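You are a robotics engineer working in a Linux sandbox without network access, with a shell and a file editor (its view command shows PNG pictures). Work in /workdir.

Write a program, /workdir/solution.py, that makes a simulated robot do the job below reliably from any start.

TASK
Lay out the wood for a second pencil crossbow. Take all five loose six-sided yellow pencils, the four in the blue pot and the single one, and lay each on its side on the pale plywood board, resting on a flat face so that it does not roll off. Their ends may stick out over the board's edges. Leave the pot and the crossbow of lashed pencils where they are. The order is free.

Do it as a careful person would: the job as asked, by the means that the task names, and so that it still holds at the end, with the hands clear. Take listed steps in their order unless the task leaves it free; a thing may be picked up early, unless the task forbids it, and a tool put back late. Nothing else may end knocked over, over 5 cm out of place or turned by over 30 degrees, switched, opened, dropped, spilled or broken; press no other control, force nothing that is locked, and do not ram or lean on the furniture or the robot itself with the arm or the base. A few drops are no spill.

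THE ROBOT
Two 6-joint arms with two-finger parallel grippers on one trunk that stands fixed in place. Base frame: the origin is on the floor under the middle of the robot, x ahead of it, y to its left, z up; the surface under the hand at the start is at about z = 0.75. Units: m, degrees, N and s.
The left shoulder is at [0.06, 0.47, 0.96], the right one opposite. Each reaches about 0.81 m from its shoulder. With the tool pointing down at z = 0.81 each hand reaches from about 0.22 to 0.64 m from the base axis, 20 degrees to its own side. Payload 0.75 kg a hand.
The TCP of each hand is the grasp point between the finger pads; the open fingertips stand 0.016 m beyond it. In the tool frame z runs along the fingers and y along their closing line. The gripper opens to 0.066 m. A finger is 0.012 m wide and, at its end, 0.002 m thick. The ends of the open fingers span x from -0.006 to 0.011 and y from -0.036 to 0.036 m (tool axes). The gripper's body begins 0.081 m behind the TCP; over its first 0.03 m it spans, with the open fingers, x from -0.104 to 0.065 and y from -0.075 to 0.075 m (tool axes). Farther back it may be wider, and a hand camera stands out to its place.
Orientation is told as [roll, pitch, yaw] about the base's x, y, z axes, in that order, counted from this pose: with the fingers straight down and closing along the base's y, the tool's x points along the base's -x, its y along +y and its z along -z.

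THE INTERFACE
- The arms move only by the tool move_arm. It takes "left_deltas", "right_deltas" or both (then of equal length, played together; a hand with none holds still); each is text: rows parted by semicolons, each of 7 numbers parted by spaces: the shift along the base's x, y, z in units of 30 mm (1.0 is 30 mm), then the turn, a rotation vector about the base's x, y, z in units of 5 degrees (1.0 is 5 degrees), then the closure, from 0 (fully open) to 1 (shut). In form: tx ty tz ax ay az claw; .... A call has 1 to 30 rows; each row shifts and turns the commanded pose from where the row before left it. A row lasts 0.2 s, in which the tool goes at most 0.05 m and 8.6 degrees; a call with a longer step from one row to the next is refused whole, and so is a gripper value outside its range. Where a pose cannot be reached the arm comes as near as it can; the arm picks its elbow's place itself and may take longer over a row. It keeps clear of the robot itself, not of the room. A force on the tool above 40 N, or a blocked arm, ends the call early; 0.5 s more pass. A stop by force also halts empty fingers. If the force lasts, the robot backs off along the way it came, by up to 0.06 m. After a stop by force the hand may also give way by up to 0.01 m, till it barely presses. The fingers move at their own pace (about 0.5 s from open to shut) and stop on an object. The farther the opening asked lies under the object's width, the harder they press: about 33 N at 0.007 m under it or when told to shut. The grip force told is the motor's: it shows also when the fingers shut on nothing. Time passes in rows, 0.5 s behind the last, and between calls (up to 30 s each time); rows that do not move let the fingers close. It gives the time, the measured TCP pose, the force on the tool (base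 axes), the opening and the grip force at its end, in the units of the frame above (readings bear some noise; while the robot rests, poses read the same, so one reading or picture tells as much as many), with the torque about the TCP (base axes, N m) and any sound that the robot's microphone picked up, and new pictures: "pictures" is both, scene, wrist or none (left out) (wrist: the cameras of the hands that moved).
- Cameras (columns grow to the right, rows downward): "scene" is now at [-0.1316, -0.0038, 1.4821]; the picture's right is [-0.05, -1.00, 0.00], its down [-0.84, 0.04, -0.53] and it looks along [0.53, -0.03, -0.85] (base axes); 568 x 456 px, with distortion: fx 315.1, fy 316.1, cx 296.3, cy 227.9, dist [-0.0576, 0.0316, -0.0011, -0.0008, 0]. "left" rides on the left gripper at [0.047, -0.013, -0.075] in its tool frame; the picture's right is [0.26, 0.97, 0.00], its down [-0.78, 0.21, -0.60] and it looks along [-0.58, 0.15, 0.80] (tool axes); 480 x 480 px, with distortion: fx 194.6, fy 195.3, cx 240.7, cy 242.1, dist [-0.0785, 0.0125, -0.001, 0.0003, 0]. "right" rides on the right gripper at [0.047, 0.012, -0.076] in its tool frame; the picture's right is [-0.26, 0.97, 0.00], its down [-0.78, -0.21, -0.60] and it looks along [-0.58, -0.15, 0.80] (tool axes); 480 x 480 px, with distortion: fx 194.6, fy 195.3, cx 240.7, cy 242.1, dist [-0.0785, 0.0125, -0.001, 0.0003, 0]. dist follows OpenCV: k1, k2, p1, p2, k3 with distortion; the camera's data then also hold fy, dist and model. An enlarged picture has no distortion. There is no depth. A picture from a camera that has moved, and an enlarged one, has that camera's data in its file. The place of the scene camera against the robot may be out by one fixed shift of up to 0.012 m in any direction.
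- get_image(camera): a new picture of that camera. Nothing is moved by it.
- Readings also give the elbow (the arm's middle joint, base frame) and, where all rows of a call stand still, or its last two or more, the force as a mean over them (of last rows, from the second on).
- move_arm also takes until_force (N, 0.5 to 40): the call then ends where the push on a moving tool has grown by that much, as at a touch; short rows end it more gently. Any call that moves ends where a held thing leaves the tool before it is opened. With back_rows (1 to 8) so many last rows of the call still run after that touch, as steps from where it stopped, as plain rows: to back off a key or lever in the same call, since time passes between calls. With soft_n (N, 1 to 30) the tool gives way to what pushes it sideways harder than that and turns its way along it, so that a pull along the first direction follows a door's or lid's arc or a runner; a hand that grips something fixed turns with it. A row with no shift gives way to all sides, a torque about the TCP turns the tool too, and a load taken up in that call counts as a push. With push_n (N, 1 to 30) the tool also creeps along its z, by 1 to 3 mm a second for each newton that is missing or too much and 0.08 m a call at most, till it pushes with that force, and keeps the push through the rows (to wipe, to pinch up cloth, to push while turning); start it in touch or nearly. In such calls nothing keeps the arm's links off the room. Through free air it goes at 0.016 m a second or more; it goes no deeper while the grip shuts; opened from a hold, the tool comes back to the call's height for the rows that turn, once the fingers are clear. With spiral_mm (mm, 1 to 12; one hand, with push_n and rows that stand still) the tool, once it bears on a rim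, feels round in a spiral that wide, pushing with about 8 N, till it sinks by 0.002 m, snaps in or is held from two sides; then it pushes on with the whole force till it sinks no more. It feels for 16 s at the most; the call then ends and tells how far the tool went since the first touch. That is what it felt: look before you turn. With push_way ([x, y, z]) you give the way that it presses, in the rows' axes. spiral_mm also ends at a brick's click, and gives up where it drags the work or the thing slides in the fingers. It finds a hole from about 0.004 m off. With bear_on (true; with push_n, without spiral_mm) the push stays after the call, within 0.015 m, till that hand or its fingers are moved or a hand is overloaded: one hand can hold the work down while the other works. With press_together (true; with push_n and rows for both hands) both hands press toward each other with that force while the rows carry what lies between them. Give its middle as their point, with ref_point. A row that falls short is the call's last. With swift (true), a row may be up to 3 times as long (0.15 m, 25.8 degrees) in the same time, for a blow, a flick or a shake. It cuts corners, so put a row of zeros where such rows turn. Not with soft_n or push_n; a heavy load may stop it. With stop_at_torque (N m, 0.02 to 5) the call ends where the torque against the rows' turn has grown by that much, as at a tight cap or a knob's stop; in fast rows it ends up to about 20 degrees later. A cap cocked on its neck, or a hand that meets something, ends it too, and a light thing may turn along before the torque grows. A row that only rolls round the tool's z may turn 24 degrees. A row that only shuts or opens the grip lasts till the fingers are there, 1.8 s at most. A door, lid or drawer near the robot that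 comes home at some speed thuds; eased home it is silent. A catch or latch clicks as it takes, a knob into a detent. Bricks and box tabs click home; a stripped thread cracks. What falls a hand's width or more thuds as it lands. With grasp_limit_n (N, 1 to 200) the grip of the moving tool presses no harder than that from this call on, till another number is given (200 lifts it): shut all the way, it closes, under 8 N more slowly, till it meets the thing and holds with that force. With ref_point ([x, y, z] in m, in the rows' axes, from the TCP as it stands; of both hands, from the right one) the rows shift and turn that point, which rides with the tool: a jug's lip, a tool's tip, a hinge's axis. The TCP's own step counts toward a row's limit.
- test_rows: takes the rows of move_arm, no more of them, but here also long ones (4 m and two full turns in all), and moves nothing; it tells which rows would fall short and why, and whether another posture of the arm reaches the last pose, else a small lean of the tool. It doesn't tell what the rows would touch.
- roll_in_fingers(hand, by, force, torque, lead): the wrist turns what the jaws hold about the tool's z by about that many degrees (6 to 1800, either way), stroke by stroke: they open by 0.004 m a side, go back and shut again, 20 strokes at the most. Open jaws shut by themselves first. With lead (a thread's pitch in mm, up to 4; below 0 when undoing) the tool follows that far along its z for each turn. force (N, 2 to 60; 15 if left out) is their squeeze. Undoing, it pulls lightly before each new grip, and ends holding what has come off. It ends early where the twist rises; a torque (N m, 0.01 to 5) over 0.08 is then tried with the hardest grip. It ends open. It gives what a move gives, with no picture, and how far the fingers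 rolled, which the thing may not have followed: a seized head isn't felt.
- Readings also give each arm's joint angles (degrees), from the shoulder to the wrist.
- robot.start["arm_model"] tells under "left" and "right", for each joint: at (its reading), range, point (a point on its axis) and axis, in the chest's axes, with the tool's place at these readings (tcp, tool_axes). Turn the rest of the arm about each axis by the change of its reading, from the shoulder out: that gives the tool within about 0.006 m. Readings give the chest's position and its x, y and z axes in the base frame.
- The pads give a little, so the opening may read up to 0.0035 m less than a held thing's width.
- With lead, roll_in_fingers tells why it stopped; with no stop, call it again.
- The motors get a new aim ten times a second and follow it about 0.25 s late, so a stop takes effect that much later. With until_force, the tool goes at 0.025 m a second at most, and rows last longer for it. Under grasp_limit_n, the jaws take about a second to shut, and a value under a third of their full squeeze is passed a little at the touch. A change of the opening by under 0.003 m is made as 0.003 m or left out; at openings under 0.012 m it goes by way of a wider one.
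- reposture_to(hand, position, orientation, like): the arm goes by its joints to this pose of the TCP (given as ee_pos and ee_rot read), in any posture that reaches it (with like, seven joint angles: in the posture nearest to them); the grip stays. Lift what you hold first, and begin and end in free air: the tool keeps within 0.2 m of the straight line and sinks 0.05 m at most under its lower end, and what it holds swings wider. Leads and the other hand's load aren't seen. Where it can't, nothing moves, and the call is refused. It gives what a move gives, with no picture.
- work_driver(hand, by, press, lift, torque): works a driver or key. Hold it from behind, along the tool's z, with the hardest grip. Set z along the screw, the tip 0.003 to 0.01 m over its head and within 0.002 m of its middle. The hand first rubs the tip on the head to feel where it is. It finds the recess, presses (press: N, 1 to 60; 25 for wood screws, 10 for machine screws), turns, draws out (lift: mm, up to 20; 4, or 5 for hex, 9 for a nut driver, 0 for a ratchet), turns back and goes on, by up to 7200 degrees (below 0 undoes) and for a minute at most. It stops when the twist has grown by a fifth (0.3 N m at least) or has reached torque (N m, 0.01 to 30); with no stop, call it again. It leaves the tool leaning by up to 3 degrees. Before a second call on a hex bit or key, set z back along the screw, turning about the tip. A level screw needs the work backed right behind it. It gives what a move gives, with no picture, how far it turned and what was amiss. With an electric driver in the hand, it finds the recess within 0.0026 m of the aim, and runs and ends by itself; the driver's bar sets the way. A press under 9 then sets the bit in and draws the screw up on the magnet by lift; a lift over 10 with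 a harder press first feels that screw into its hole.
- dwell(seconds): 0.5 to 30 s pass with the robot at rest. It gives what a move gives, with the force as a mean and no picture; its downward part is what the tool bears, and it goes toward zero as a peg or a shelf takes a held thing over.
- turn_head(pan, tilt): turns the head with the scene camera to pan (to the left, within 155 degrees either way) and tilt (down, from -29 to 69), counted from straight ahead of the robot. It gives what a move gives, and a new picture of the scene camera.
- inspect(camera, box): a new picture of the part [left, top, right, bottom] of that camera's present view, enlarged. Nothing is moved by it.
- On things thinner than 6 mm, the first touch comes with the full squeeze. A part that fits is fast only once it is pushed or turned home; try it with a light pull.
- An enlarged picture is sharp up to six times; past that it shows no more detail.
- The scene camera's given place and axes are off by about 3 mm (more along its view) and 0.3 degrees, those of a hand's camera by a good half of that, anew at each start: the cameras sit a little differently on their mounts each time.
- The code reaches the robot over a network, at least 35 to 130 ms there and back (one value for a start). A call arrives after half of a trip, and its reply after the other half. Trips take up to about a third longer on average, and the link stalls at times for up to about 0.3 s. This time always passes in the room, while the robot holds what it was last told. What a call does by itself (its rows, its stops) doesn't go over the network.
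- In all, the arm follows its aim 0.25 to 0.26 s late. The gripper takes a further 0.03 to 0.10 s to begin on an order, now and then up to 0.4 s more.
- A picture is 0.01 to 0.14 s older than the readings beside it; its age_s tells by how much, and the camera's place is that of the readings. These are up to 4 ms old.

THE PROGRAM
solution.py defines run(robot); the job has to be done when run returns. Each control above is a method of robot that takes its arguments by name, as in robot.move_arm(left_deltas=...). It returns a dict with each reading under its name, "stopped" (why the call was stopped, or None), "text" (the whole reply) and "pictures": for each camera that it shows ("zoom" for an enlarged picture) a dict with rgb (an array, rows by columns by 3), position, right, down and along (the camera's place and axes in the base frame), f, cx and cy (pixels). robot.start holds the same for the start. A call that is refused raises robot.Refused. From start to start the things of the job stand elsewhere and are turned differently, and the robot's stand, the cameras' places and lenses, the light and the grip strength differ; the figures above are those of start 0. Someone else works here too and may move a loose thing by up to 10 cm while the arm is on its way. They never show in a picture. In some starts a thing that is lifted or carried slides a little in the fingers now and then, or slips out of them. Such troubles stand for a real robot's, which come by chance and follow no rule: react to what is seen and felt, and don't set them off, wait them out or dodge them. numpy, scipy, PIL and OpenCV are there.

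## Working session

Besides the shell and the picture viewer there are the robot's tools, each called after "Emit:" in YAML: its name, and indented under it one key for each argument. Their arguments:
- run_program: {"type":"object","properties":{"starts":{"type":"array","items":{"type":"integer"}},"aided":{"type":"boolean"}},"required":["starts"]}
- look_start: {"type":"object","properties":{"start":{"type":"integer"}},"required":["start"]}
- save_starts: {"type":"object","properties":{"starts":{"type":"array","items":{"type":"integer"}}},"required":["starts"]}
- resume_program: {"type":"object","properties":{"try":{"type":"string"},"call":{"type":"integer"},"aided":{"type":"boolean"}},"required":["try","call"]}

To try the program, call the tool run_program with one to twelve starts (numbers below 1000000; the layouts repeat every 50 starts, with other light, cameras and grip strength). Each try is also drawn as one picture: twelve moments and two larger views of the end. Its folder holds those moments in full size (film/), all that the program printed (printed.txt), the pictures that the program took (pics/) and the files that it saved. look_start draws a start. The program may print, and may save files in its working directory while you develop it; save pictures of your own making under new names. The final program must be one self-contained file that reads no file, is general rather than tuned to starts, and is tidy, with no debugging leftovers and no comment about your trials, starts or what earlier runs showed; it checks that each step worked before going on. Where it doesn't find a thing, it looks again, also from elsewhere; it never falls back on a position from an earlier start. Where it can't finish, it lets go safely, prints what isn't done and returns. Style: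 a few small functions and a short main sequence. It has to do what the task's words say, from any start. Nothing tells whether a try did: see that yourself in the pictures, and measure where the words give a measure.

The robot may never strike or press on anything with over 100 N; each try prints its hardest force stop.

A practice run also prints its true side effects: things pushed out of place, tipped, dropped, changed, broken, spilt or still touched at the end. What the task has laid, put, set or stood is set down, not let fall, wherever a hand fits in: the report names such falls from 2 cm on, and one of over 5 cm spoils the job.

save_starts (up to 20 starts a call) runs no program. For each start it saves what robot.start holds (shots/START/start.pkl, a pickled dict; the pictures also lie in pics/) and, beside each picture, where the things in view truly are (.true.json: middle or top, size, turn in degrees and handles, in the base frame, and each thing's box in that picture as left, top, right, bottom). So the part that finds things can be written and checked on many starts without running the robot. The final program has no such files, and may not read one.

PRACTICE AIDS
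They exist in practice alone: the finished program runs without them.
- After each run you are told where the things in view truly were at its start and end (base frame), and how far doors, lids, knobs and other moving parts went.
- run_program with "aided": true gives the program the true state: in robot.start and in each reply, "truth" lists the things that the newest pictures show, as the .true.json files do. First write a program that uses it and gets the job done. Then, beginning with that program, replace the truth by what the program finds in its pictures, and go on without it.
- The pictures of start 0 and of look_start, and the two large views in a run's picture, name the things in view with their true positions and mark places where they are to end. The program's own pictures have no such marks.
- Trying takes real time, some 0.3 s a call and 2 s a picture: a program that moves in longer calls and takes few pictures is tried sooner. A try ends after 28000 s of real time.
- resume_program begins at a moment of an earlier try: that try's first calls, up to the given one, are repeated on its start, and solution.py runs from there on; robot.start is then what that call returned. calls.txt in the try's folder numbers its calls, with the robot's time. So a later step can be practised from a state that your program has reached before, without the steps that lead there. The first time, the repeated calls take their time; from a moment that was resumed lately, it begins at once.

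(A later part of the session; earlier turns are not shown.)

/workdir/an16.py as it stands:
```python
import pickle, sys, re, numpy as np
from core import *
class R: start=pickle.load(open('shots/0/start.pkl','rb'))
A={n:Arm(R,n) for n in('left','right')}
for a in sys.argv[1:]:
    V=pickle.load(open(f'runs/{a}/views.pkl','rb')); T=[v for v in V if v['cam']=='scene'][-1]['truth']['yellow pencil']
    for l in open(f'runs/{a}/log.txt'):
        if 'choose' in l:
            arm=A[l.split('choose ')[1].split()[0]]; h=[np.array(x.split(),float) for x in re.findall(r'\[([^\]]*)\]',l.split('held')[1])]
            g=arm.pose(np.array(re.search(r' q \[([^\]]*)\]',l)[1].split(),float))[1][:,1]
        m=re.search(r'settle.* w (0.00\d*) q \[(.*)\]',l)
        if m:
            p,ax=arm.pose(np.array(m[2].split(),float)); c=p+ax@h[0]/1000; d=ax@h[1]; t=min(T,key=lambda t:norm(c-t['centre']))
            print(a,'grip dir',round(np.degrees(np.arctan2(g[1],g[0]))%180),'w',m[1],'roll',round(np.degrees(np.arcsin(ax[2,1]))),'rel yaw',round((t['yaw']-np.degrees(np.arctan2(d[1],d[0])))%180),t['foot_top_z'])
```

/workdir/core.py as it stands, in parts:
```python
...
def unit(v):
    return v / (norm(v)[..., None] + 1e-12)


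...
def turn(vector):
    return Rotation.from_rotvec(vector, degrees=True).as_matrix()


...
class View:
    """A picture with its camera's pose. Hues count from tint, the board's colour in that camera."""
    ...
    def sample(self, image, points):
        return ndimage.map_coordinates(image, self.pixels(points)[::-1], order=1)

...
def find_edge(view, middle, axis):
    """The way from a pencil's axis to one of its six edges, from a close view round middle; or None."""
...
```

```bash
cd /workdir && cp core.py core_v1.py; python3 an16.py 010_start4 010_start5 010_start6; for s in 4 5 6; do grep edge runs/010_start$s/log.txt | awk '{printf $NF" "}'; echo; done
cat > an18.py <<'E'
"""rectified zoom strips with fitted hexagon lines -> /tmp/a.jpg"""
import pickle, sys, numpy as np, cv2
from core import *
rows=[]
for a in sys.argv[1:]:
    ims=[]
    for v in [v for v in pickle.load(open(f'runs/{a}/views.pkl','rb')) if v['cam']=='zoom'][:10]:
        w=View(v['picture'],v['position'],v['axes'],v['tint']); m,ax=v['middle'],v['axis']
        across=unit(np.cross(ax,w.position-m)); toward=np.cross(across,ax)
        P=m+np.linspace(-.012,.012,100)[:,None,None]*ax+np.linspace(-.01,.01,104)[:,None]*across
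        im=np.dstack([w.sample(w.rgb[...,c],P) for c in range(3)]).clip(0,255).astype(np.uint8); e=find_edge(w,m,ax)
        bar=np.zeros((60,104,3),np.uint8)
        if e is not None:
            pts=np.array([[52+20*(turn(k*60*ax)@e)@across,30-20*(turn(k*60*ax)@e)@toward] for k in range(6)])
            cv2.polylines(bar,[pts.round().astype(np.int32)],True,(255,255,255),1,cv2.LINE_AA)
        ims.append(np.vstack([im,bar]))
    rows.append(np.hstack(ims+[0*ims[0]]*(10-len(ims))))
cv2.imwrite('/tmp/a.jpg',np.vstack(rows)[...,::-1])
E
python3 an18.py 010_start4 010_start5 010_start6
```

```text
010_start4 grip dir 91 w 0.0063 roll 0 rel yaw 89 [0.762, 0.769]
010_start4 grip dir 157 w 0.0065 roll 0 rel yaw 89 [0.76, 0.77]
010_start4 grip dir 2 w 0.006 roll 24 rel yaw 89 [0.76, 0.77]
010_start4 grip dir 21 w 0.0061 roll 8 rel yaw 89 [0.76, 0.77]
010_start4 grip dir 16 w 0.006 roll -24 rel yaw 90 [0.76, 0.77]
010_start5 grip dir 89 w 0.0064 roll 0 rel yaw 90 [0.762, 0.769]
010_start5 grip dir 3 w 0.006 roll 24 rel yaw 92 [0.76, 0.77]
010_start5 grip dir 1 w 0.006 roll -24 rel yaw 92 [0.76, 0.77]
010_start5 grip dir 19 w 0.0063 roll 8 rel yaw 89 [0.76, 0.77]
010_start5 grip dir 19 w 0.0063 roll 8 rel yaw 90 [0.76, 0.77]
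010_start6 grip dir 90 w 0.0063 roll -8 rel yaw 91 [0.762, 0.769]
010_start6 grip dir 3 w 0.006 roll -24 rel yaw 91 [0.76, 0.77]
010_start6 grip dir 17 w 0.006 roll -16 rel yaw 90 [0.76, 0.77]
010_start6 grip dir 19 w 0.006 roll 7 rel yaw 90 [0.76, 0.77]
010_start6 grip dir 24 w 0.0063 roll 0 rel yaw 91 [0.76, 0.77]
0 2 4 1 1 
2 2 0 1 1 
1 2 0 1 2 
```

View /tmp/a.jpg

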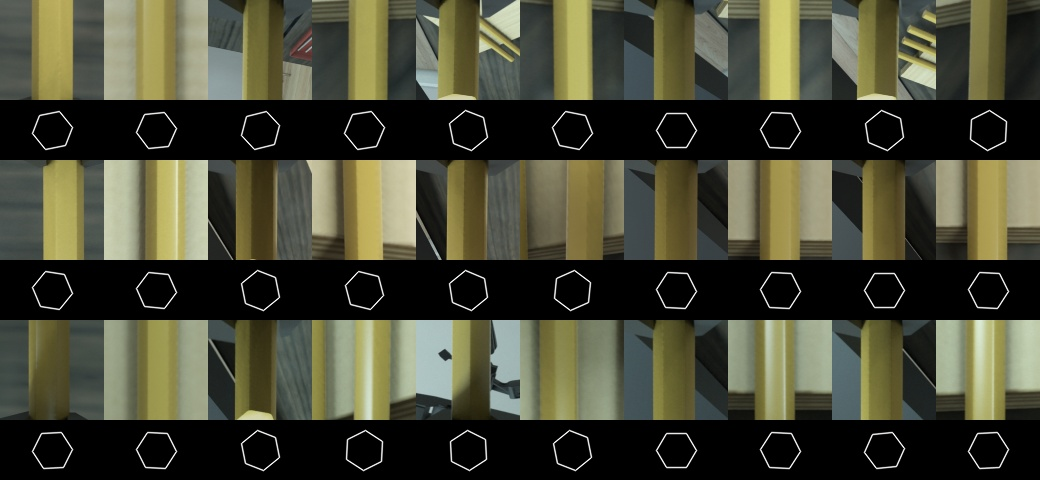

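Emit:
run_program:
  starts: [0,7,8,9,10,11,12,13]
  aided: true

```text
start 0: the program ran to its end; ended at 567 s after 211 calls; force stops 0; side effects: none; picture: runs/011_start0/film.png
truly, at the start (base frame, m): yellow pencil middle [0.278, -0.227, 0.84], turned -90.0 degrees; plywood board middle [0.288, -0.028, 0.756], turned 159.0 degrees; yellow pencil middle [0.297, -0.192, 0.84], turned -90.0 degrees; yellow pencil middle [0.261, -0.173, 0.84], turned -90.0 degrees; yellow pencil middle [0.243, -0.208, 0.84], turned -90.0 degrees; yellow pencil middle [0.29, 0.25, 0.754], turned -90.0 degrees; knotted rubber band middle [0.467, -0.355, 0.751]; rubber band middle [0.459, 0.109, 0.751]; knotted rubber band middle [0.474, -0.294, 0.751]; pencil pot middle [0.27, -0.2, 0.8], turned -90.0 degrees; white plastic dart middle [0.563, -0.32, 0.751], turned -90.0 degrees; pen barrel middle [0.599, -0.318, 0.754], turned 93.0 degrees; clothes peg lever middle [0.514, -0.628, 0.759], turned to -0.0 degrees (shut 0.0, open 19.0); clothes peg middle [0.522, -0.625, 0.759], turned -90.0 degrees; clothes peg middle [0.542, -0.63, 0.759], turned -90.0 degrees; clothes peg lever middle [0.551, -0.627, 0.759], turned to -0.0 degrees (shut 0.0, open 19.0)
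truly, at the end (base frame, m): yellow pencil middle [0.295, -0.01, 0.765], turned 69.0 degrees; plywood board middle [0.288, -0.027, 0.756], turned 159.0 degrees; yellow pencil middle [0.289, -0.027, 0.765], turned 70.0 degrees; yellow pencil middle [0.273, -0.063, 0.765], turned 70.0 degrees; yellow pencil middle [0.281, -0.046, 0.765], turned 70.0 degrees; yellow pencil middle [0.302, 0.006, 0.766], turned 69.0 degrees; knotted rubber band middle [0.467, -0.355, 0.751]; spare plastic dart middle [0.468, 0.333, 0.756], turned -88.0 degrees; spare plastic dart middle [0.483, 0.333, 0.756], turned -89.0 degrees; red dart tray middle [0.49, 0.33, 0.758], turned -90.0 degrees; pencil pot middle [0.27, -0.2, 0.8], turned -90.0 degrees; spare plastic dart middle [0.498, 0.324, 0.756], turned -90.0 degrees; spare plastic dart middle [0.512, 0.331, 0.756], turned -91.0 degrees; knotted rubber band middle [0.474, -0.294, 0.751]; clothes peg lever middle [0.514, -0.628, 0.759], turned to -0.0 degrees (shut 0.0, open 19.0); pencil crossbow middle [0.268, -0.765, 0.76], turned -90.0 degrees
truly, parts that move: clothes peg lever turns from 0 (shut) to 19 (open) degrees: -0 at the start, -0 to -0 on the way, -0 at the end; clothes peg lever turns from 0 (shut) to 19 (open) degrees: -0 at the start, -0 to -0 on the way, -0 at the end; red target paddle turns from 0 (shut) to 92 (open) degrees: -0 at the start, -0 to -0 on the way, -0 at the end; clothes peg lever turns from 0 (shut) to 19 (open) degrees: -0 at the start, -0 to -0 on the way, -0 at the end; blue target paddle turns from 0 (shut) to 92 (open) degrees: -0 at the start, -0 to -0 on the way, -0 at the end; green target paddle turns from 0 (shut) to 92 (open) degrees: -0 at the start, -0 to -0 on the way, -0 at the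 end; lamp head turns from -50 (shut) to 25 (open) degrees: 0 at the start, 0 to 0 on the way, 0 at the end
All five pencils lie on the board.
real 450 sim 566.8

start 7: the program ran to its end; ended at 566 s after 212 calls; force stops 0; side effects: none; picture: runs/011_start7/film.png
truly, at the start (base frame, m): yellow pencil middle [0.379, -0.277, 0.84], turned -90.0 degrees; plywood board middle [0.42, 0.032, 0.756], turned -24.0 degrees; yellow pencil middle [0.397, -0.242, 0.84], turned -90.0 degrees; yellow pencil middle [0.361, -0.223, 0.84], turned -90.0 degrees; yellow pencil middle [0.343, -0.258, 0.84], turned -90.0 degrees; yellow pencil middle [0.39, 0.2, 0.754], turned -90.0 degrees; pencil pot middle [0.37, -0.25, 0.8], turned -90.0 degrees; knotted rubber band middle [0.574, -0.344, 0.751]; knotted rubber band middle [0.567, -0.405, 0.751]; white plastic dart middle [0.663, -0.37, 0.751], turned -90.0 degrees; rubber band middle [0.558, 0.059, 0.751]; pen barrel middle [0.699, -0.368, 0.754], turned 93.0 degrees; lamp head middle [0.778, -0.356, 1.219], turned to 0.0 degrees (shut -50.0, open 25.0); spare plastic dart middle [0.568, 0.283, 0.756], turned -88.0 degrees; rubber band middle [0.755, -0.208, 0.751]; spare plastic dart middle [0.583, 0.283, 0.756], turned -89.0 degrees
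truly, at the end (base frame, m): yellow pencil middle [0.422, 0.035, 0.765], turned 157.0 degrees; plywood board middle [0.42, 0.033, 0.756], turned -24.0 degrees; yellow pencil middle [0.404, 0.043, 0.765], turned 157.0 degrees; yellow pencil middle [0.386, 0.049, 0.765], turned -24.0 degrees; yellow pencil middle [0.439, 0.024, 0.765], turned 155.0 degrees; yellow pencil middle [0.453, 0.015, 0.766], turned -24.0 degrees; pencil pot middle [0.37, -0.25, 0.8], turned -90.0 degrees; knotted rubber band middle [0.567, -0.405, 0.751]; knotted rubber band middle [0.574, -0.344, 0.751]; pencil crossbow middle [0.368, -0.815, 0.76], turned -90.0 degrees; spare plastic dart middle [0.568, 0.283, 0.756], turned -88.0 degrees
truly, parts that move: lamp head turns from -50 (shut) to 25 (open) degrees: 0 at the start, 0 to 0 on the way, 0 at the end; red target paddle turns from 0 (shut) to 92 (open) degrees: -0 at the start, -0 to -0 on the way, -0 at the end; blue target paddle turns from 0 (shut) to 92 (open) degrees: -0 at the start, -0 to -0 on the way, -0 at the end; clothes peg lever turns from 0 (shut) to 19 (open) degrees: -0 at the start, -0 to -0 on the way, -0 at the end; clothes peg lever turns from 0 (shut) to 19 (open) degrees: -0 at the start, -0 to -0 on the way, -0 at the end; clothes peg lever turns from 0 (shut) to 19 (open) degrees: -0 at the start, -0 to -0 on the way, -0 at the end
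All five pencils lie on the board.
real 456 sim 566.0

start 8: the program ran to its end; ended at 626 s after 230 calls; force stops 0; side effects: none; picture: runs/011_start8/film.png
truly, at the start (base frame, m): yellow pencil middle [0.328, -0.177, 0.84], turned -90.0 degrees; plywood board middle [0.301, -0.006, 0.756], turned 11.0 degrees; yellow pencil middle [0.347, -0.142, 0.84], turned -90.0 degrees; yellow pencil middle [0.311, -0.123, 0.84], turned -90.0 degrees; yellow pencil middle [0.293, -0.158, 0.84], turned -90.0 degrees; yellow pencil middle [0.34, 0.3, 0.754], turned -90.0 degrees; pencil pot middle [0.32, -0.15, 0.8], turned -90.0 degrees; rubber band middle [0.509, 0.159, 0.751]; knotted rubber band middle [0.524, -0.244, 0.751]; knotted rubber band middle [0.517, -0.305, 0.751]; spare plastic dart middle [0.518, 0.383, 0.756], turned -88.0 degrees; spare plastic dart middle [0.533, 0.383, 0.756], turned -89.0 degrees; spare plastic dart middle [0.548, 0.374, 0.756], turned -90.0 degrees; red dart tray middle [0.54, 0.38, 0.758], turned -90.0 degrees
truly, at the end (base frame, m): yellow pencil middle [0.299, -0.005, 0.765], turned -79.0 degrees; plywood board middle [0.301, -0.006, 0.756], turned 11.0 degrees; yellow pencil middle [0.298, 0.013, 0.765], turned -79.0 degrees; yellow pencil middle [0.306, -0.022, 0.765], turned -79.0 degrees; yellow pencil middle [0.31, -0.048, 0.765], turned -79.0 degrees; yellow pencil middle [0.293, 0.03, 0.766], turned -79.0 degrees; pencil crossbow middle [0.318, -0.715, 0.76], turned -90.0 degrees; spare plastic dart middle [0.518, 0.383, 0.756], turned -88.0 degrees; spare plastic dart middle [0.533, 0.383, 0.756], turned -89.0 degrees; red dart tray middle [0.54, 0.38, 0.758], turned -90.0 degrees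; spare plastic dart middle [0.548, 0.374, 0.756], turned -90.0 degrees; knotted rubber band middle [0.517, -0.305, 0.751]; spare plastic dart middle [0.562, 0.381, 0.756], turned -91.0 degrees; clothes peg lever middle [0.564, -0.578, 0.759], turned to -0.0 degrees (shut 0.0, open 19.0); clothes peg middle [0.572, -0.575, 0.759], turned -90.0 degrees; pencil pot middle [0.319, -0.15, 0.8], turned -88.0 degrees
truly, parts that move: red target paddle turns from 0 (shut) to 92 (open) degrees: -0 at the start, -0 to -0 on the way, -0 at the end; clothes peg lever turns from 0 (shut) to 19 (open) degrees: -0 at the start, -0 to -0 on the way, -0 at the end; clothes peg lever turns from 0 (shut) to 19 (open) degrees: -0 at the start, -0 to -0 on the way, -0 at the end; clothes peg trigger turns from 0 (shut) to 19 (open) degrees: -0 at the start, -0 to -0 on the way, -0 at the end; clothes peg lever turns from 0 (shut) to 19 (open) degrees: -0 at the start, -0 to -0 on the way, -0 at the end; lamp head turns from -50 (shut) to 25 (open) degrees: 0 at the start, 0 to 0 on the way, 0 at the end; blue target paddle turns from 0 (shut) to 92 (open) degrees: -0 at the start, -0 to -0 on the way, -0 at the end
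All five pencils lie on the board.
real 487 sim 625.6

start 9: the program ran to its end; ended at 563 s after 219 calls; force stops 0; side effects: none; picture: runs/011_start9/film.png
truly, at the start (base frame, m): yellow pencil middle [0.329, -0.177, 0.84], turned -90.0 degrees; plywood board middle [0.367, 0.072, 0.756], turned -178.0 degrees; yellow pencil middle [0.347, -0.142, 0.84], turned -90.0 degrees; yellow pencil middle [0.311, -0.123, 0.84], turned -90.0 degrees; yellow pencil middle [0.293, -0.158, 0.84], turned -90.0 degrees; yellow pencil middle [0.34, 0.3, 0.754], turned -90.0 degrees; pencil pot middle [0.32, -0.15, 0.8], turned -90.0 degrees; rubber band middle [0.508, 0.159, 0.751]; knotted rubber band middle [0.524, -0.244, 0.751]; knotted rubber band middle [0.517, -0.305, 0.751]; spare plastic dart middle [0.518, 0.383, 0.756], turned -88.0 degrees; rubber band middle [0.682, 0.15, 0.751]; spare plastic dart middle [0.533, 0.383, 0.756], turned -89.0 degrees; spare plastic dart middle [0.548, 0.374, 0.756], turned -90.0 degrees; red dart tray middle [0.54, 0.38, 0.758], turned -90.0 degrees; white plastic dart middle [0.613, -0.27, 0.751], turned -90.0 degrees
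truly, at the end (base frame, m): yellow pencil middle [0.367, 0.09, 0.765], turned -87.0 degrees; plywood board middle [0.367, 0.069, 0.756], turned -177.0 degrees; yellow pencil middle [0.368, 0.069, 0.765], turned -87.0 degrees; yellow pencil middle [0.369, 0.032, 0.765], turned -87.0 degrees; yellow pencil middle [0.37, 0.056, 0.765], turned -87.0 degrees; yellow pencil middle [0.363, 0.107, 0.766], turned -87.0 degrees; pencil crossbow middle [0.318, -0.715, 0.76], turned -90.0 degrees; spare plastic dart middle [0.518, 0.383, 0.756], turned -88.0 degrees; spare plastic dart middle [0.533, 0.383, 0.756], turned -89.0 degrees; red dart tray middle [0.54, 0.38, 0.758], turned -90.0 degrees; spare plastic dart middle [0.548, 0.374, 0.756], turned -90.0 degrees; spare plastic dart middle [0.562, 0.381, 0.756], turned -91.0 degrees; knotted rubber band middle [0.517, -0.305, 0.751]; clothes peg lever middle [0.564, -0.578, 0.759], turned to -0.0 degrees (shut 0.0, open 19.0); clothes peg middle [0.572, -0.575, 0.759], turned -90.0 degrees; pencil pot middle [0.319, -0.15, 0.8], turned -90.0 degrees
truly, parts that move: red target paddle turns from 0 (shut) to 92 (open) degrees: -0 at the start, -0 to -0 on the way, -0 at the end; clothes peg lever turns from 0 (shut) to 19 (open) degrees: -0 at the start, -0 to -0 on the way, -0 at the end; blue target paddle turns from 0 (shut) to 92 (open) degrees: -0 at the start, -0 to -0 on the way, -0 at the end; clothes peg lever turns from 0 (shut) to 19 (open) degrees: -0 at the start, -0 to -0 on the way, -0 at the end; clothes peg trigger turns from 0 (shut) to 19 (open) degrees: -0 at the start, -0 to -0 on the way, -0 at the end; clothes peg lever turns from 0 (shut) to 19 (open) degrees: -0 at the start, -0 to -0 on the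 way, -0 at the end; lamp head turns from -50 (shut) to 25 (open) degrees: 0 at the start, 0 to 0 on the way, 0 at the end
All five pencils lie on the board.
real 437 sim 562.8

start 10: the program ran to its end; ended at 745 s after 316 calls; force stops 0; side effects: none; picture: runs/011_start10/film.png
truly, at the start (base frame, m): yellow pencil middle [0.279, -0.277, 0.84], turned -90.0 degrees; plywood board middle [0.329, -0.06, 0.756], turned 121.0 degrees; yellow pencil middle [0.297, -0.242, 0.84], turned -90.0 degrees; yellow pencil middle [0.261, -0.223, 0.84], turned -90.0 degrees; yellow pencil middle [0.243, -0.258, 0.84], turned -90.0 degrees; yellow pencil middle [0.29, 0.2, 0.754], turned -90.0 degrees; pencil pot middle [0.27, -0.25, 0.8], turned -90.0 degrees; rubber band middle [0.458, 0.059, 0.751]; knotted rubber band middle [0.467, -0.405, 0.751]; knotted rubber band middle [0.474, -0.344, 0.751]; white plastic dart middle [0.563, -0.37, 0.751], turned -90.0 degrees; pen barrel middle [0.599, -0.368, 0.754], turned 93.0 degrees; rubber band middle [0.632, 0.05, 0.751]; spare plastic dart middle [0.468, 0.283, 0.756], turned -88.0 degrees; spare plastic dart middle [0.483, 0.283, 0.756], turned -89.0 degrees; spare plastic dart middle [0.498, 0.274, 0.756], turned -90.0 degrees
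truly, at the end (base frame, m): yellow pencil middle [0.345, -0.052, 0.765], turned 30.0 degrees; plywood board middle [0.327, -0.06, 0.756], turned 120.0 degrees; yellow pencil middle [0.328, -0.059, 0.765], turned 30.0 degrees; yellow pencil middle [0.315, -0.069, 0.766], turned 32.0 degrees; yellow pencil middle [0.293, -0.08, 0.765], turned 30.0 degrees; yellow pencil middle [0.359, -0.041, 0.766], turned 30.0 degrees; pencil pot middle [0.27, -0.25, 0.8], turned -89.0 degrees; knotted rubber band middle [0.467, -0.405, 0.751]; knotted rubber band middle [0.474, -0.344, 0.751]; spare plastic dart middle [0.468, 0.283, 0.756], turned -88.0 degrees; spare plastic dart middle [0.483, 0.283, 0.756], turned -89.0 degrees; red dart tray middle [0.49, 0.28, 0.758], turned -90.0 degrees; spare plastic dart middle [0.498, 0.274, 0.756], turned -90.0 degrees; white plastic dart middle [0.563, -0.37, 0.751], turned -90.0 degrees; lamp head middle [0.678, -0.356, 1.219], turned to 0.0 degrees (shut -50.0, open 25.0); spare plastic dart middle [0.512, 0.281, 0.756], turned -91.0 degrees
truly, parts that move: lamp head turns from -50 (shut) to 25 (open) degrees: 0 at the start, 0 to 0 on the way, 0 at the end; red target paddle turns from 0 (shut) to 92 (open) degrees: -0 at the start, -0 to -0 on the way, -0 at the end; blue target paddle turns from 0 (shut) to 92 (open) degrees: -0 at the start, -0 to -0 on the way, -0 at the end; clothes peg lever turns from 0 (shut) to 19 (open) degrees: -0 at the start, -0 to -0 on the way, -0 at the end
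!!! [275s #102] the pencil has not come to rest on a face
!!! [342s #132] the pencil has not come to rest on a face
!!! [412s #165] the pencil has not come to rest on a face
All five pencils lie on the board.
real 603 sim 745.2

start 11: the program ran to its end; ended at 540 s after 209 calls; force stops 0; side effects: none; picture: runs/011_start11/film.png
truly, at the start (base frame, m): yellow pencil middle [0.278, -0.227, 0.84], turned -90.0 degrees; plywood board middle [0.382, -0.031, 0.756], turned 61.0 degrees; yellow pencil middle [0.297, -0.192, 0.84], turned -90.0 degrees; yellow pencil middle [0.261, -0.173, 0.84], turned -90.0 degrees; yellow pencil middle [0.243, -0.208, 0.84], turned -90.0 degrees; yellow pencil middle [0.29, 0.25, 0.754], turned -90.0 degrees; rubber band middle [0.459, 0.109, 0.751]; pencil pot middle [0.27, -0.2, 0.8], turned -90.0 degrees; knotted rubber band middle [0.467, -0.355, 0.751]; knotted rubber band middle [0.474, -0.294, 0.751]; white plastic dart middle [0.563, -0.32, 0.751], turned -90.0 degrees; pen barrel middle [0.599, -0.318, 0.754], turned 93.0 degrees; rubber band middle [0.632, 0.1, 0.751]; spare plastic dart middle [0.468, 0.333, 0.756], turned -88.0 degrees; spare plastic dart middle [0.498, 0.324, 0.756], turned -90.0 degrees; spare plastic dart middle [0.483, 0.333, 0.756], turned -89.0 degrees
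truly, at the end (base frame, m): yellow pencil middle [0.383, -0.031, 0.765], turned 149.0 degrees; plywood board middle [0.382, -0.031, 0.756], turned 61.0 degrees; yellow pencil middle [0.348, -0.011, 0.765], turned 151.0 degrees; yellow pencil middle [0.4, -0.041, 0.765], turned 151.0 degrees; yellow pencil middle [0.364, -0.023, 0.765], turned -28.0 degrees; yellow pencil middle [0.417, -0.05, 0.766], turned -29.0 degrees; knotted rubber band middle [0.467, -0.355, 0.751]; spare plastic dart middle [0.468, 0.333, 0.756], turned -88.0 degrees; spare plastic dart middle [0.483, 0.333, 0.756], turned -89.0 degrees; pencil pot middle [0.269, -0.199, 0.8], turned -89.0 degrees; red dart tray middle [0.49, 0.33, 0.758], turned -90.0 degrees; spare plastic dart middle [0.498, 0.324, 0.756], turned -90.0 degrees; pencil crossbow middle [0.268, -0.765, 0.76], turned -90.0 degrees; knotted rubber band middle [0.474, -0.294, 0.751]; spare plastic dart middle [0.512, 0.331, 0.756], turned -91.0 degrees; clothes peg lever middle [0.514, -0.628, 0.759], turned to -0.0 degrees (shut 0.0, open 19.0)
truly, parts that move: red target paddle turns from 0 (shut) to 92 (open) degrees: -0 at the start, -0 to -0 on the way, -0 at the end; clothes peg lever turns from 0 (shut) to 19 (open) degrees: -0 at the start, -0 to -0 on the way, -0 at the end; blue target paddle turns from 0 (shut) to 92 (open) degrees: -0 at the start, -0 to -0 on the way, -0 at the end; clothes peg lever turns from 0 (shut) to 19 (open) degrees: -0 at the start, -0 to -0 on the way, -0 at the end; clothes peg lever turns from 0 (shut) to 19 (open) degrees: -0 at the start, -0 to -0 on the way, -0 at the end; lamp head turns from -50 (shut) to 25 (open) degrees: 0 at the start, 0 to 0 on the way, 0 at the end; clothes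 peg lever turns from 0 (shut) to 19 (open) degrees: -0 at the start, -0 to -0 on the way, -0 at the end
All five pencils lie on the board.
real 426 sim 539.8

start 12: the program ran to its end; ended at 1050 s after 380 calls; force stops 0; side effects: none; picture: runs/011_start12/film.png
truly, at the start (base frame, m): yellow pencil middle [0.278, -0.177, 0.84], turned -90.0 degrees; plywood board middle [0.341, 0.106, 0.756], turned -74.0 degrees; yellow pencil middle [0.297, -0.142, 0.84], turned -90.0 degrees; yellow pencil middle [0.261, -0.123, 0.84], turned -90.0 degrees; yellow pencil middle [0.243, -0.158, 0.84], turned -90.0 degrees; yellow pencil middle [0.29, 0.3, 0.754], turned -90.0 degrees; pencil pot middle [0.27, -0.15, 0.8], turned -90.0 degrees; rubber band middle [0.459, 0.159, 0.751]; knotted rubber band middle [0.474, -0.244, 0.751]; knotted rubber band middle [0.467, -0.305, 0.751]; rubber band middle [0.632, 0.15, 0.751]; spare plastic dart middle [0.468, 0.383, 0.756], turned -88.0 degrees; spare plastic dart middle [0.498, 0.374, 0.756], turned -90.0 degrees; spare plastic dart middle [0.483, 0.383, 0.756], turned -89.0 degrees; red dart tray middle [0.49, 0.38, 0.758], turned -90.0 degrees; lamp head middle [0.678, -0.256, 1.219], turned to 0.0 degrees (shut -50.0, open 25.0)
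truly, at the end (base frame, m): yellow pencil middle [0.367, 0.114, 0.765], turned 11.0 degrees; plywood board middle [0.344, 0.109, 0.756], turned -74.0 degrees; yellow pencil middle [0.335, 0.102, 0.766], turned -165.0 degrees; yellow pencil middle [0.342, 0.104, 0.766], turned -165.0 degrees; yellow pencil middle [0.352, 0.111, 0.766], turned -167.0 degrees; yellow pencil middle [0.38, 0.12, 0.766], turned -166.0 degrees; spare plastic dart middle [0.468, 0.383, 0.756], turned -88.0 degrees; spare plastic dart middle [0.483, 0.383, 0.756], turned -89.0 degrees; red dart tray middle [0.49, 0.38, 0.758], turned -90.0 degrees; pencil crossbow middle [0.268, -0.715, 0.76], turned -90.0 degrees; spare plastic dart middle [0.498, 0.374, 0.756], turned -90.0 degrees; spare plastic dart middle [0.512, 0.381, 0.756], turned -91.0 degrees; clothes peg lever middle [0.514, -0.578, 0.759], turned to -0.0 degrees (shut 0.0, open 19.0); knotted rubber band middle [0.467, -0.305, 0.751]; clothes peg middle [0.522, -0.575, 0.759], turned -90.0 degrees; red target paddle middle [0.609, 0.424, 0.807], turned to -0.0 degrees (shut 0.0, open 92.0)
truly, parts that move: lamp head turns from -50 (shut) to 25 (open) degrees: 0 at the start, 0 to 0 on the way, 0 at the end; red target paddle turns from 0 (shut) to 92 (open) degrees: -0 at the start, -0 to -0 on the way, -0 at the end; clothes peg lever turns from 0 (shut) to 19 (open) degrees: -0 at the start, -0 to -0 on the way, -0 at the end; blue target paddle turns from 0 (shut) to 92 (open) degrees: -0 at the start, -0 to -0 on the way, -0 at the end; clothes peg lever turns from 0 (shut) to 19 (open) degrees: -0 at the start, -0 to -0 on the way, -0 at the end; clothes peg lever turns from 0 (shut) to 19 (open) degrees: -0 at the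 start, -0 to -0 on the way, -0 at the end; clothes peg lever turns from 0 (shut) to 19 (open) degrees: -0 at the start, -0 to -0 on the way, -0 at the end; clothes peg trigger turns from 0 (shut) to 19 (open) degrees: -0 at the start, -0 to -0 on the way, -0 at the end
!!! [457s #171] the pencil has not come to rest on a face
!!! [612s #229] the left hand does not hold a pencil
!!! [688s #257] the pencil is no longer where it was seen
!!! [773s #285] the pencil is no longer where it was seen
!!! [880s #322] the left hand does not hold a pencil
!!! [960s #350] the left hand does not hold a pencil
!!! [1038s #375] the pencil is no longer where it was seen
Not done: 4 of the five pencils have been laid on the board.
real 788 sim 1050.1

start 13: the program ran to its end; ended at 652 s after 256 calls; force stops 0; side effects: none; picture: runs/011_start13/film.png
truly, at the start (base frame, m): yellow pencil middle [0.378, -0.227, 0.84], turned -90.0 degrees; plywood board middle [0.39, 0.117, 0.756], turned -135.0 degrees; yellow pencil middle [0.397, -0.192, 0.84], turned -90.0 degrees; yellow pencil middle [0.361, -0.173, 0.84], turned -90.0 degrees; yellow pencil middle [0.343, -0.208, 0.84], turned -90.0 degrees; yellow pencil middle [0.39, 0.25, 0.754], turned -90.0 degrees; pencil pot middle [0.37, -0.2, 0.8], turned -90.0 degrees; rubber band middle [0.559, 0.109, 0.751]; knotted rubber band middle [0.574, -0.294, 0.751]; knotted rubber band middle [0.567, -0.355, 0.751]; spare plastic dart middle [0.568, 0.333, 0.756], turned -88.0 degrees; spare plastic dart middle [0.583, 0.333, 0.756], turned -89.0 degrees; red dart tray middle [0.59, 0.33, 0.758], turned -90.0 degrees; spare plastic dart middle [0.598, 0.324, 0.756], turned -90.0 degrees; spare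 plastic dart middle [0.612, 0.331, 0.756], turned -91.0 degrees
truly, at the end (base frame, m): yellow pencil middle [0.383, 0.135, 0.765], turned -45.0 degrees; plywood board middle [0.39, 0.117, 0.756], turned -135.0 degrees; yellow pencil middle [0.401, 0.101, 0.765], turned 135.0 degrees; yellow pencil middle [0.415, 0.088, 0.765], turned -46.0 degrees; yellow pencil middle [0.388, 0.115, 0.765], turned -45.0 degrees; yellow pencil middle [0.363, 0.142, 0.766], turned -46.0 degrees; pencil pot middle [0.368, -0.201, 0.8], turned -91.0 degrees; pencil crossbow middle [0.368, -0.765, 0.76], turned -90.0 degrees; knotted rubber band middle [0.567, -0.355, 0.751]; spare plastic dart middle [0.568, 0.333, 0.756], turned -88.0 degrees; spare plastic dart middle [0.583, 0.333, 0.756], turned -89.0 degrees; red dart tray middle [0.59, 0.33, 0.758], turned -90.0 degrees; spare plastic dart middle [0.598, 0.324, 0.756], turned -90.0 degrees; knotted rubber band middle [0.574, -0.294, 0.751]; spare plastic dart middle [0.612, 0.331, 0.756], turned -91.0 degrees
truly, parts that move: red target paddle turns from 0 (shut) to 92 (open) degrees: -0 at the start, -0 to -0 on the way, -0 at the end; blue target paddle turns from 0 (shut) to 92 (open) degrees: -0 at the start, -0 to -0 on the way, -0 at the end; lamp head turns from -50 (shut) to 25 (open) degrees: 0 at the start, 0 to 0 on the way, 0 at the end; clothes peg lever turns from 0 (shut) to 19 (open) degrees: -0 at the start, -0 to -0 on the way, -0 at the end
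!!! [291s #108] the pencil has not come to rest on a face
All five pencils lie on the board.
real 506 sim 651.5
```

```bash
cd /workdir && ls && ls runs | tail -30 && wc -l core.py dbg.py
```

```text
an1.py
an10.py
an11.py
an12.py
an13.py
an14.py
an15.py
an16.py
an17.py
an18.py
an2.py
an3.py
an4.py
an5.py
core.py
core_v1.py
dbg.py
ed.py
kin.py
m0.png
m1.png
m2.png
m3.png
mdbg.py
mk.sh
mock.py
mont.py
pics
runs
shots
show.py
solution.py
start0
t1.py
vw.py
x1.py
002_start2
003_start10
004_start1
004_start10
004_start3
005_start2
006_start0
006_start1
006_start3
006_start4
007_start0
007_start1
007_start3
007_start4
008_start1
009_start1
010_start4
010_start5
010_start6
011_start0
011_start10
011_start11
011_start12
011_start13
011_start7
011_start8
011_start9
  986 core.py
   65 dbg.py
 1051 total
```

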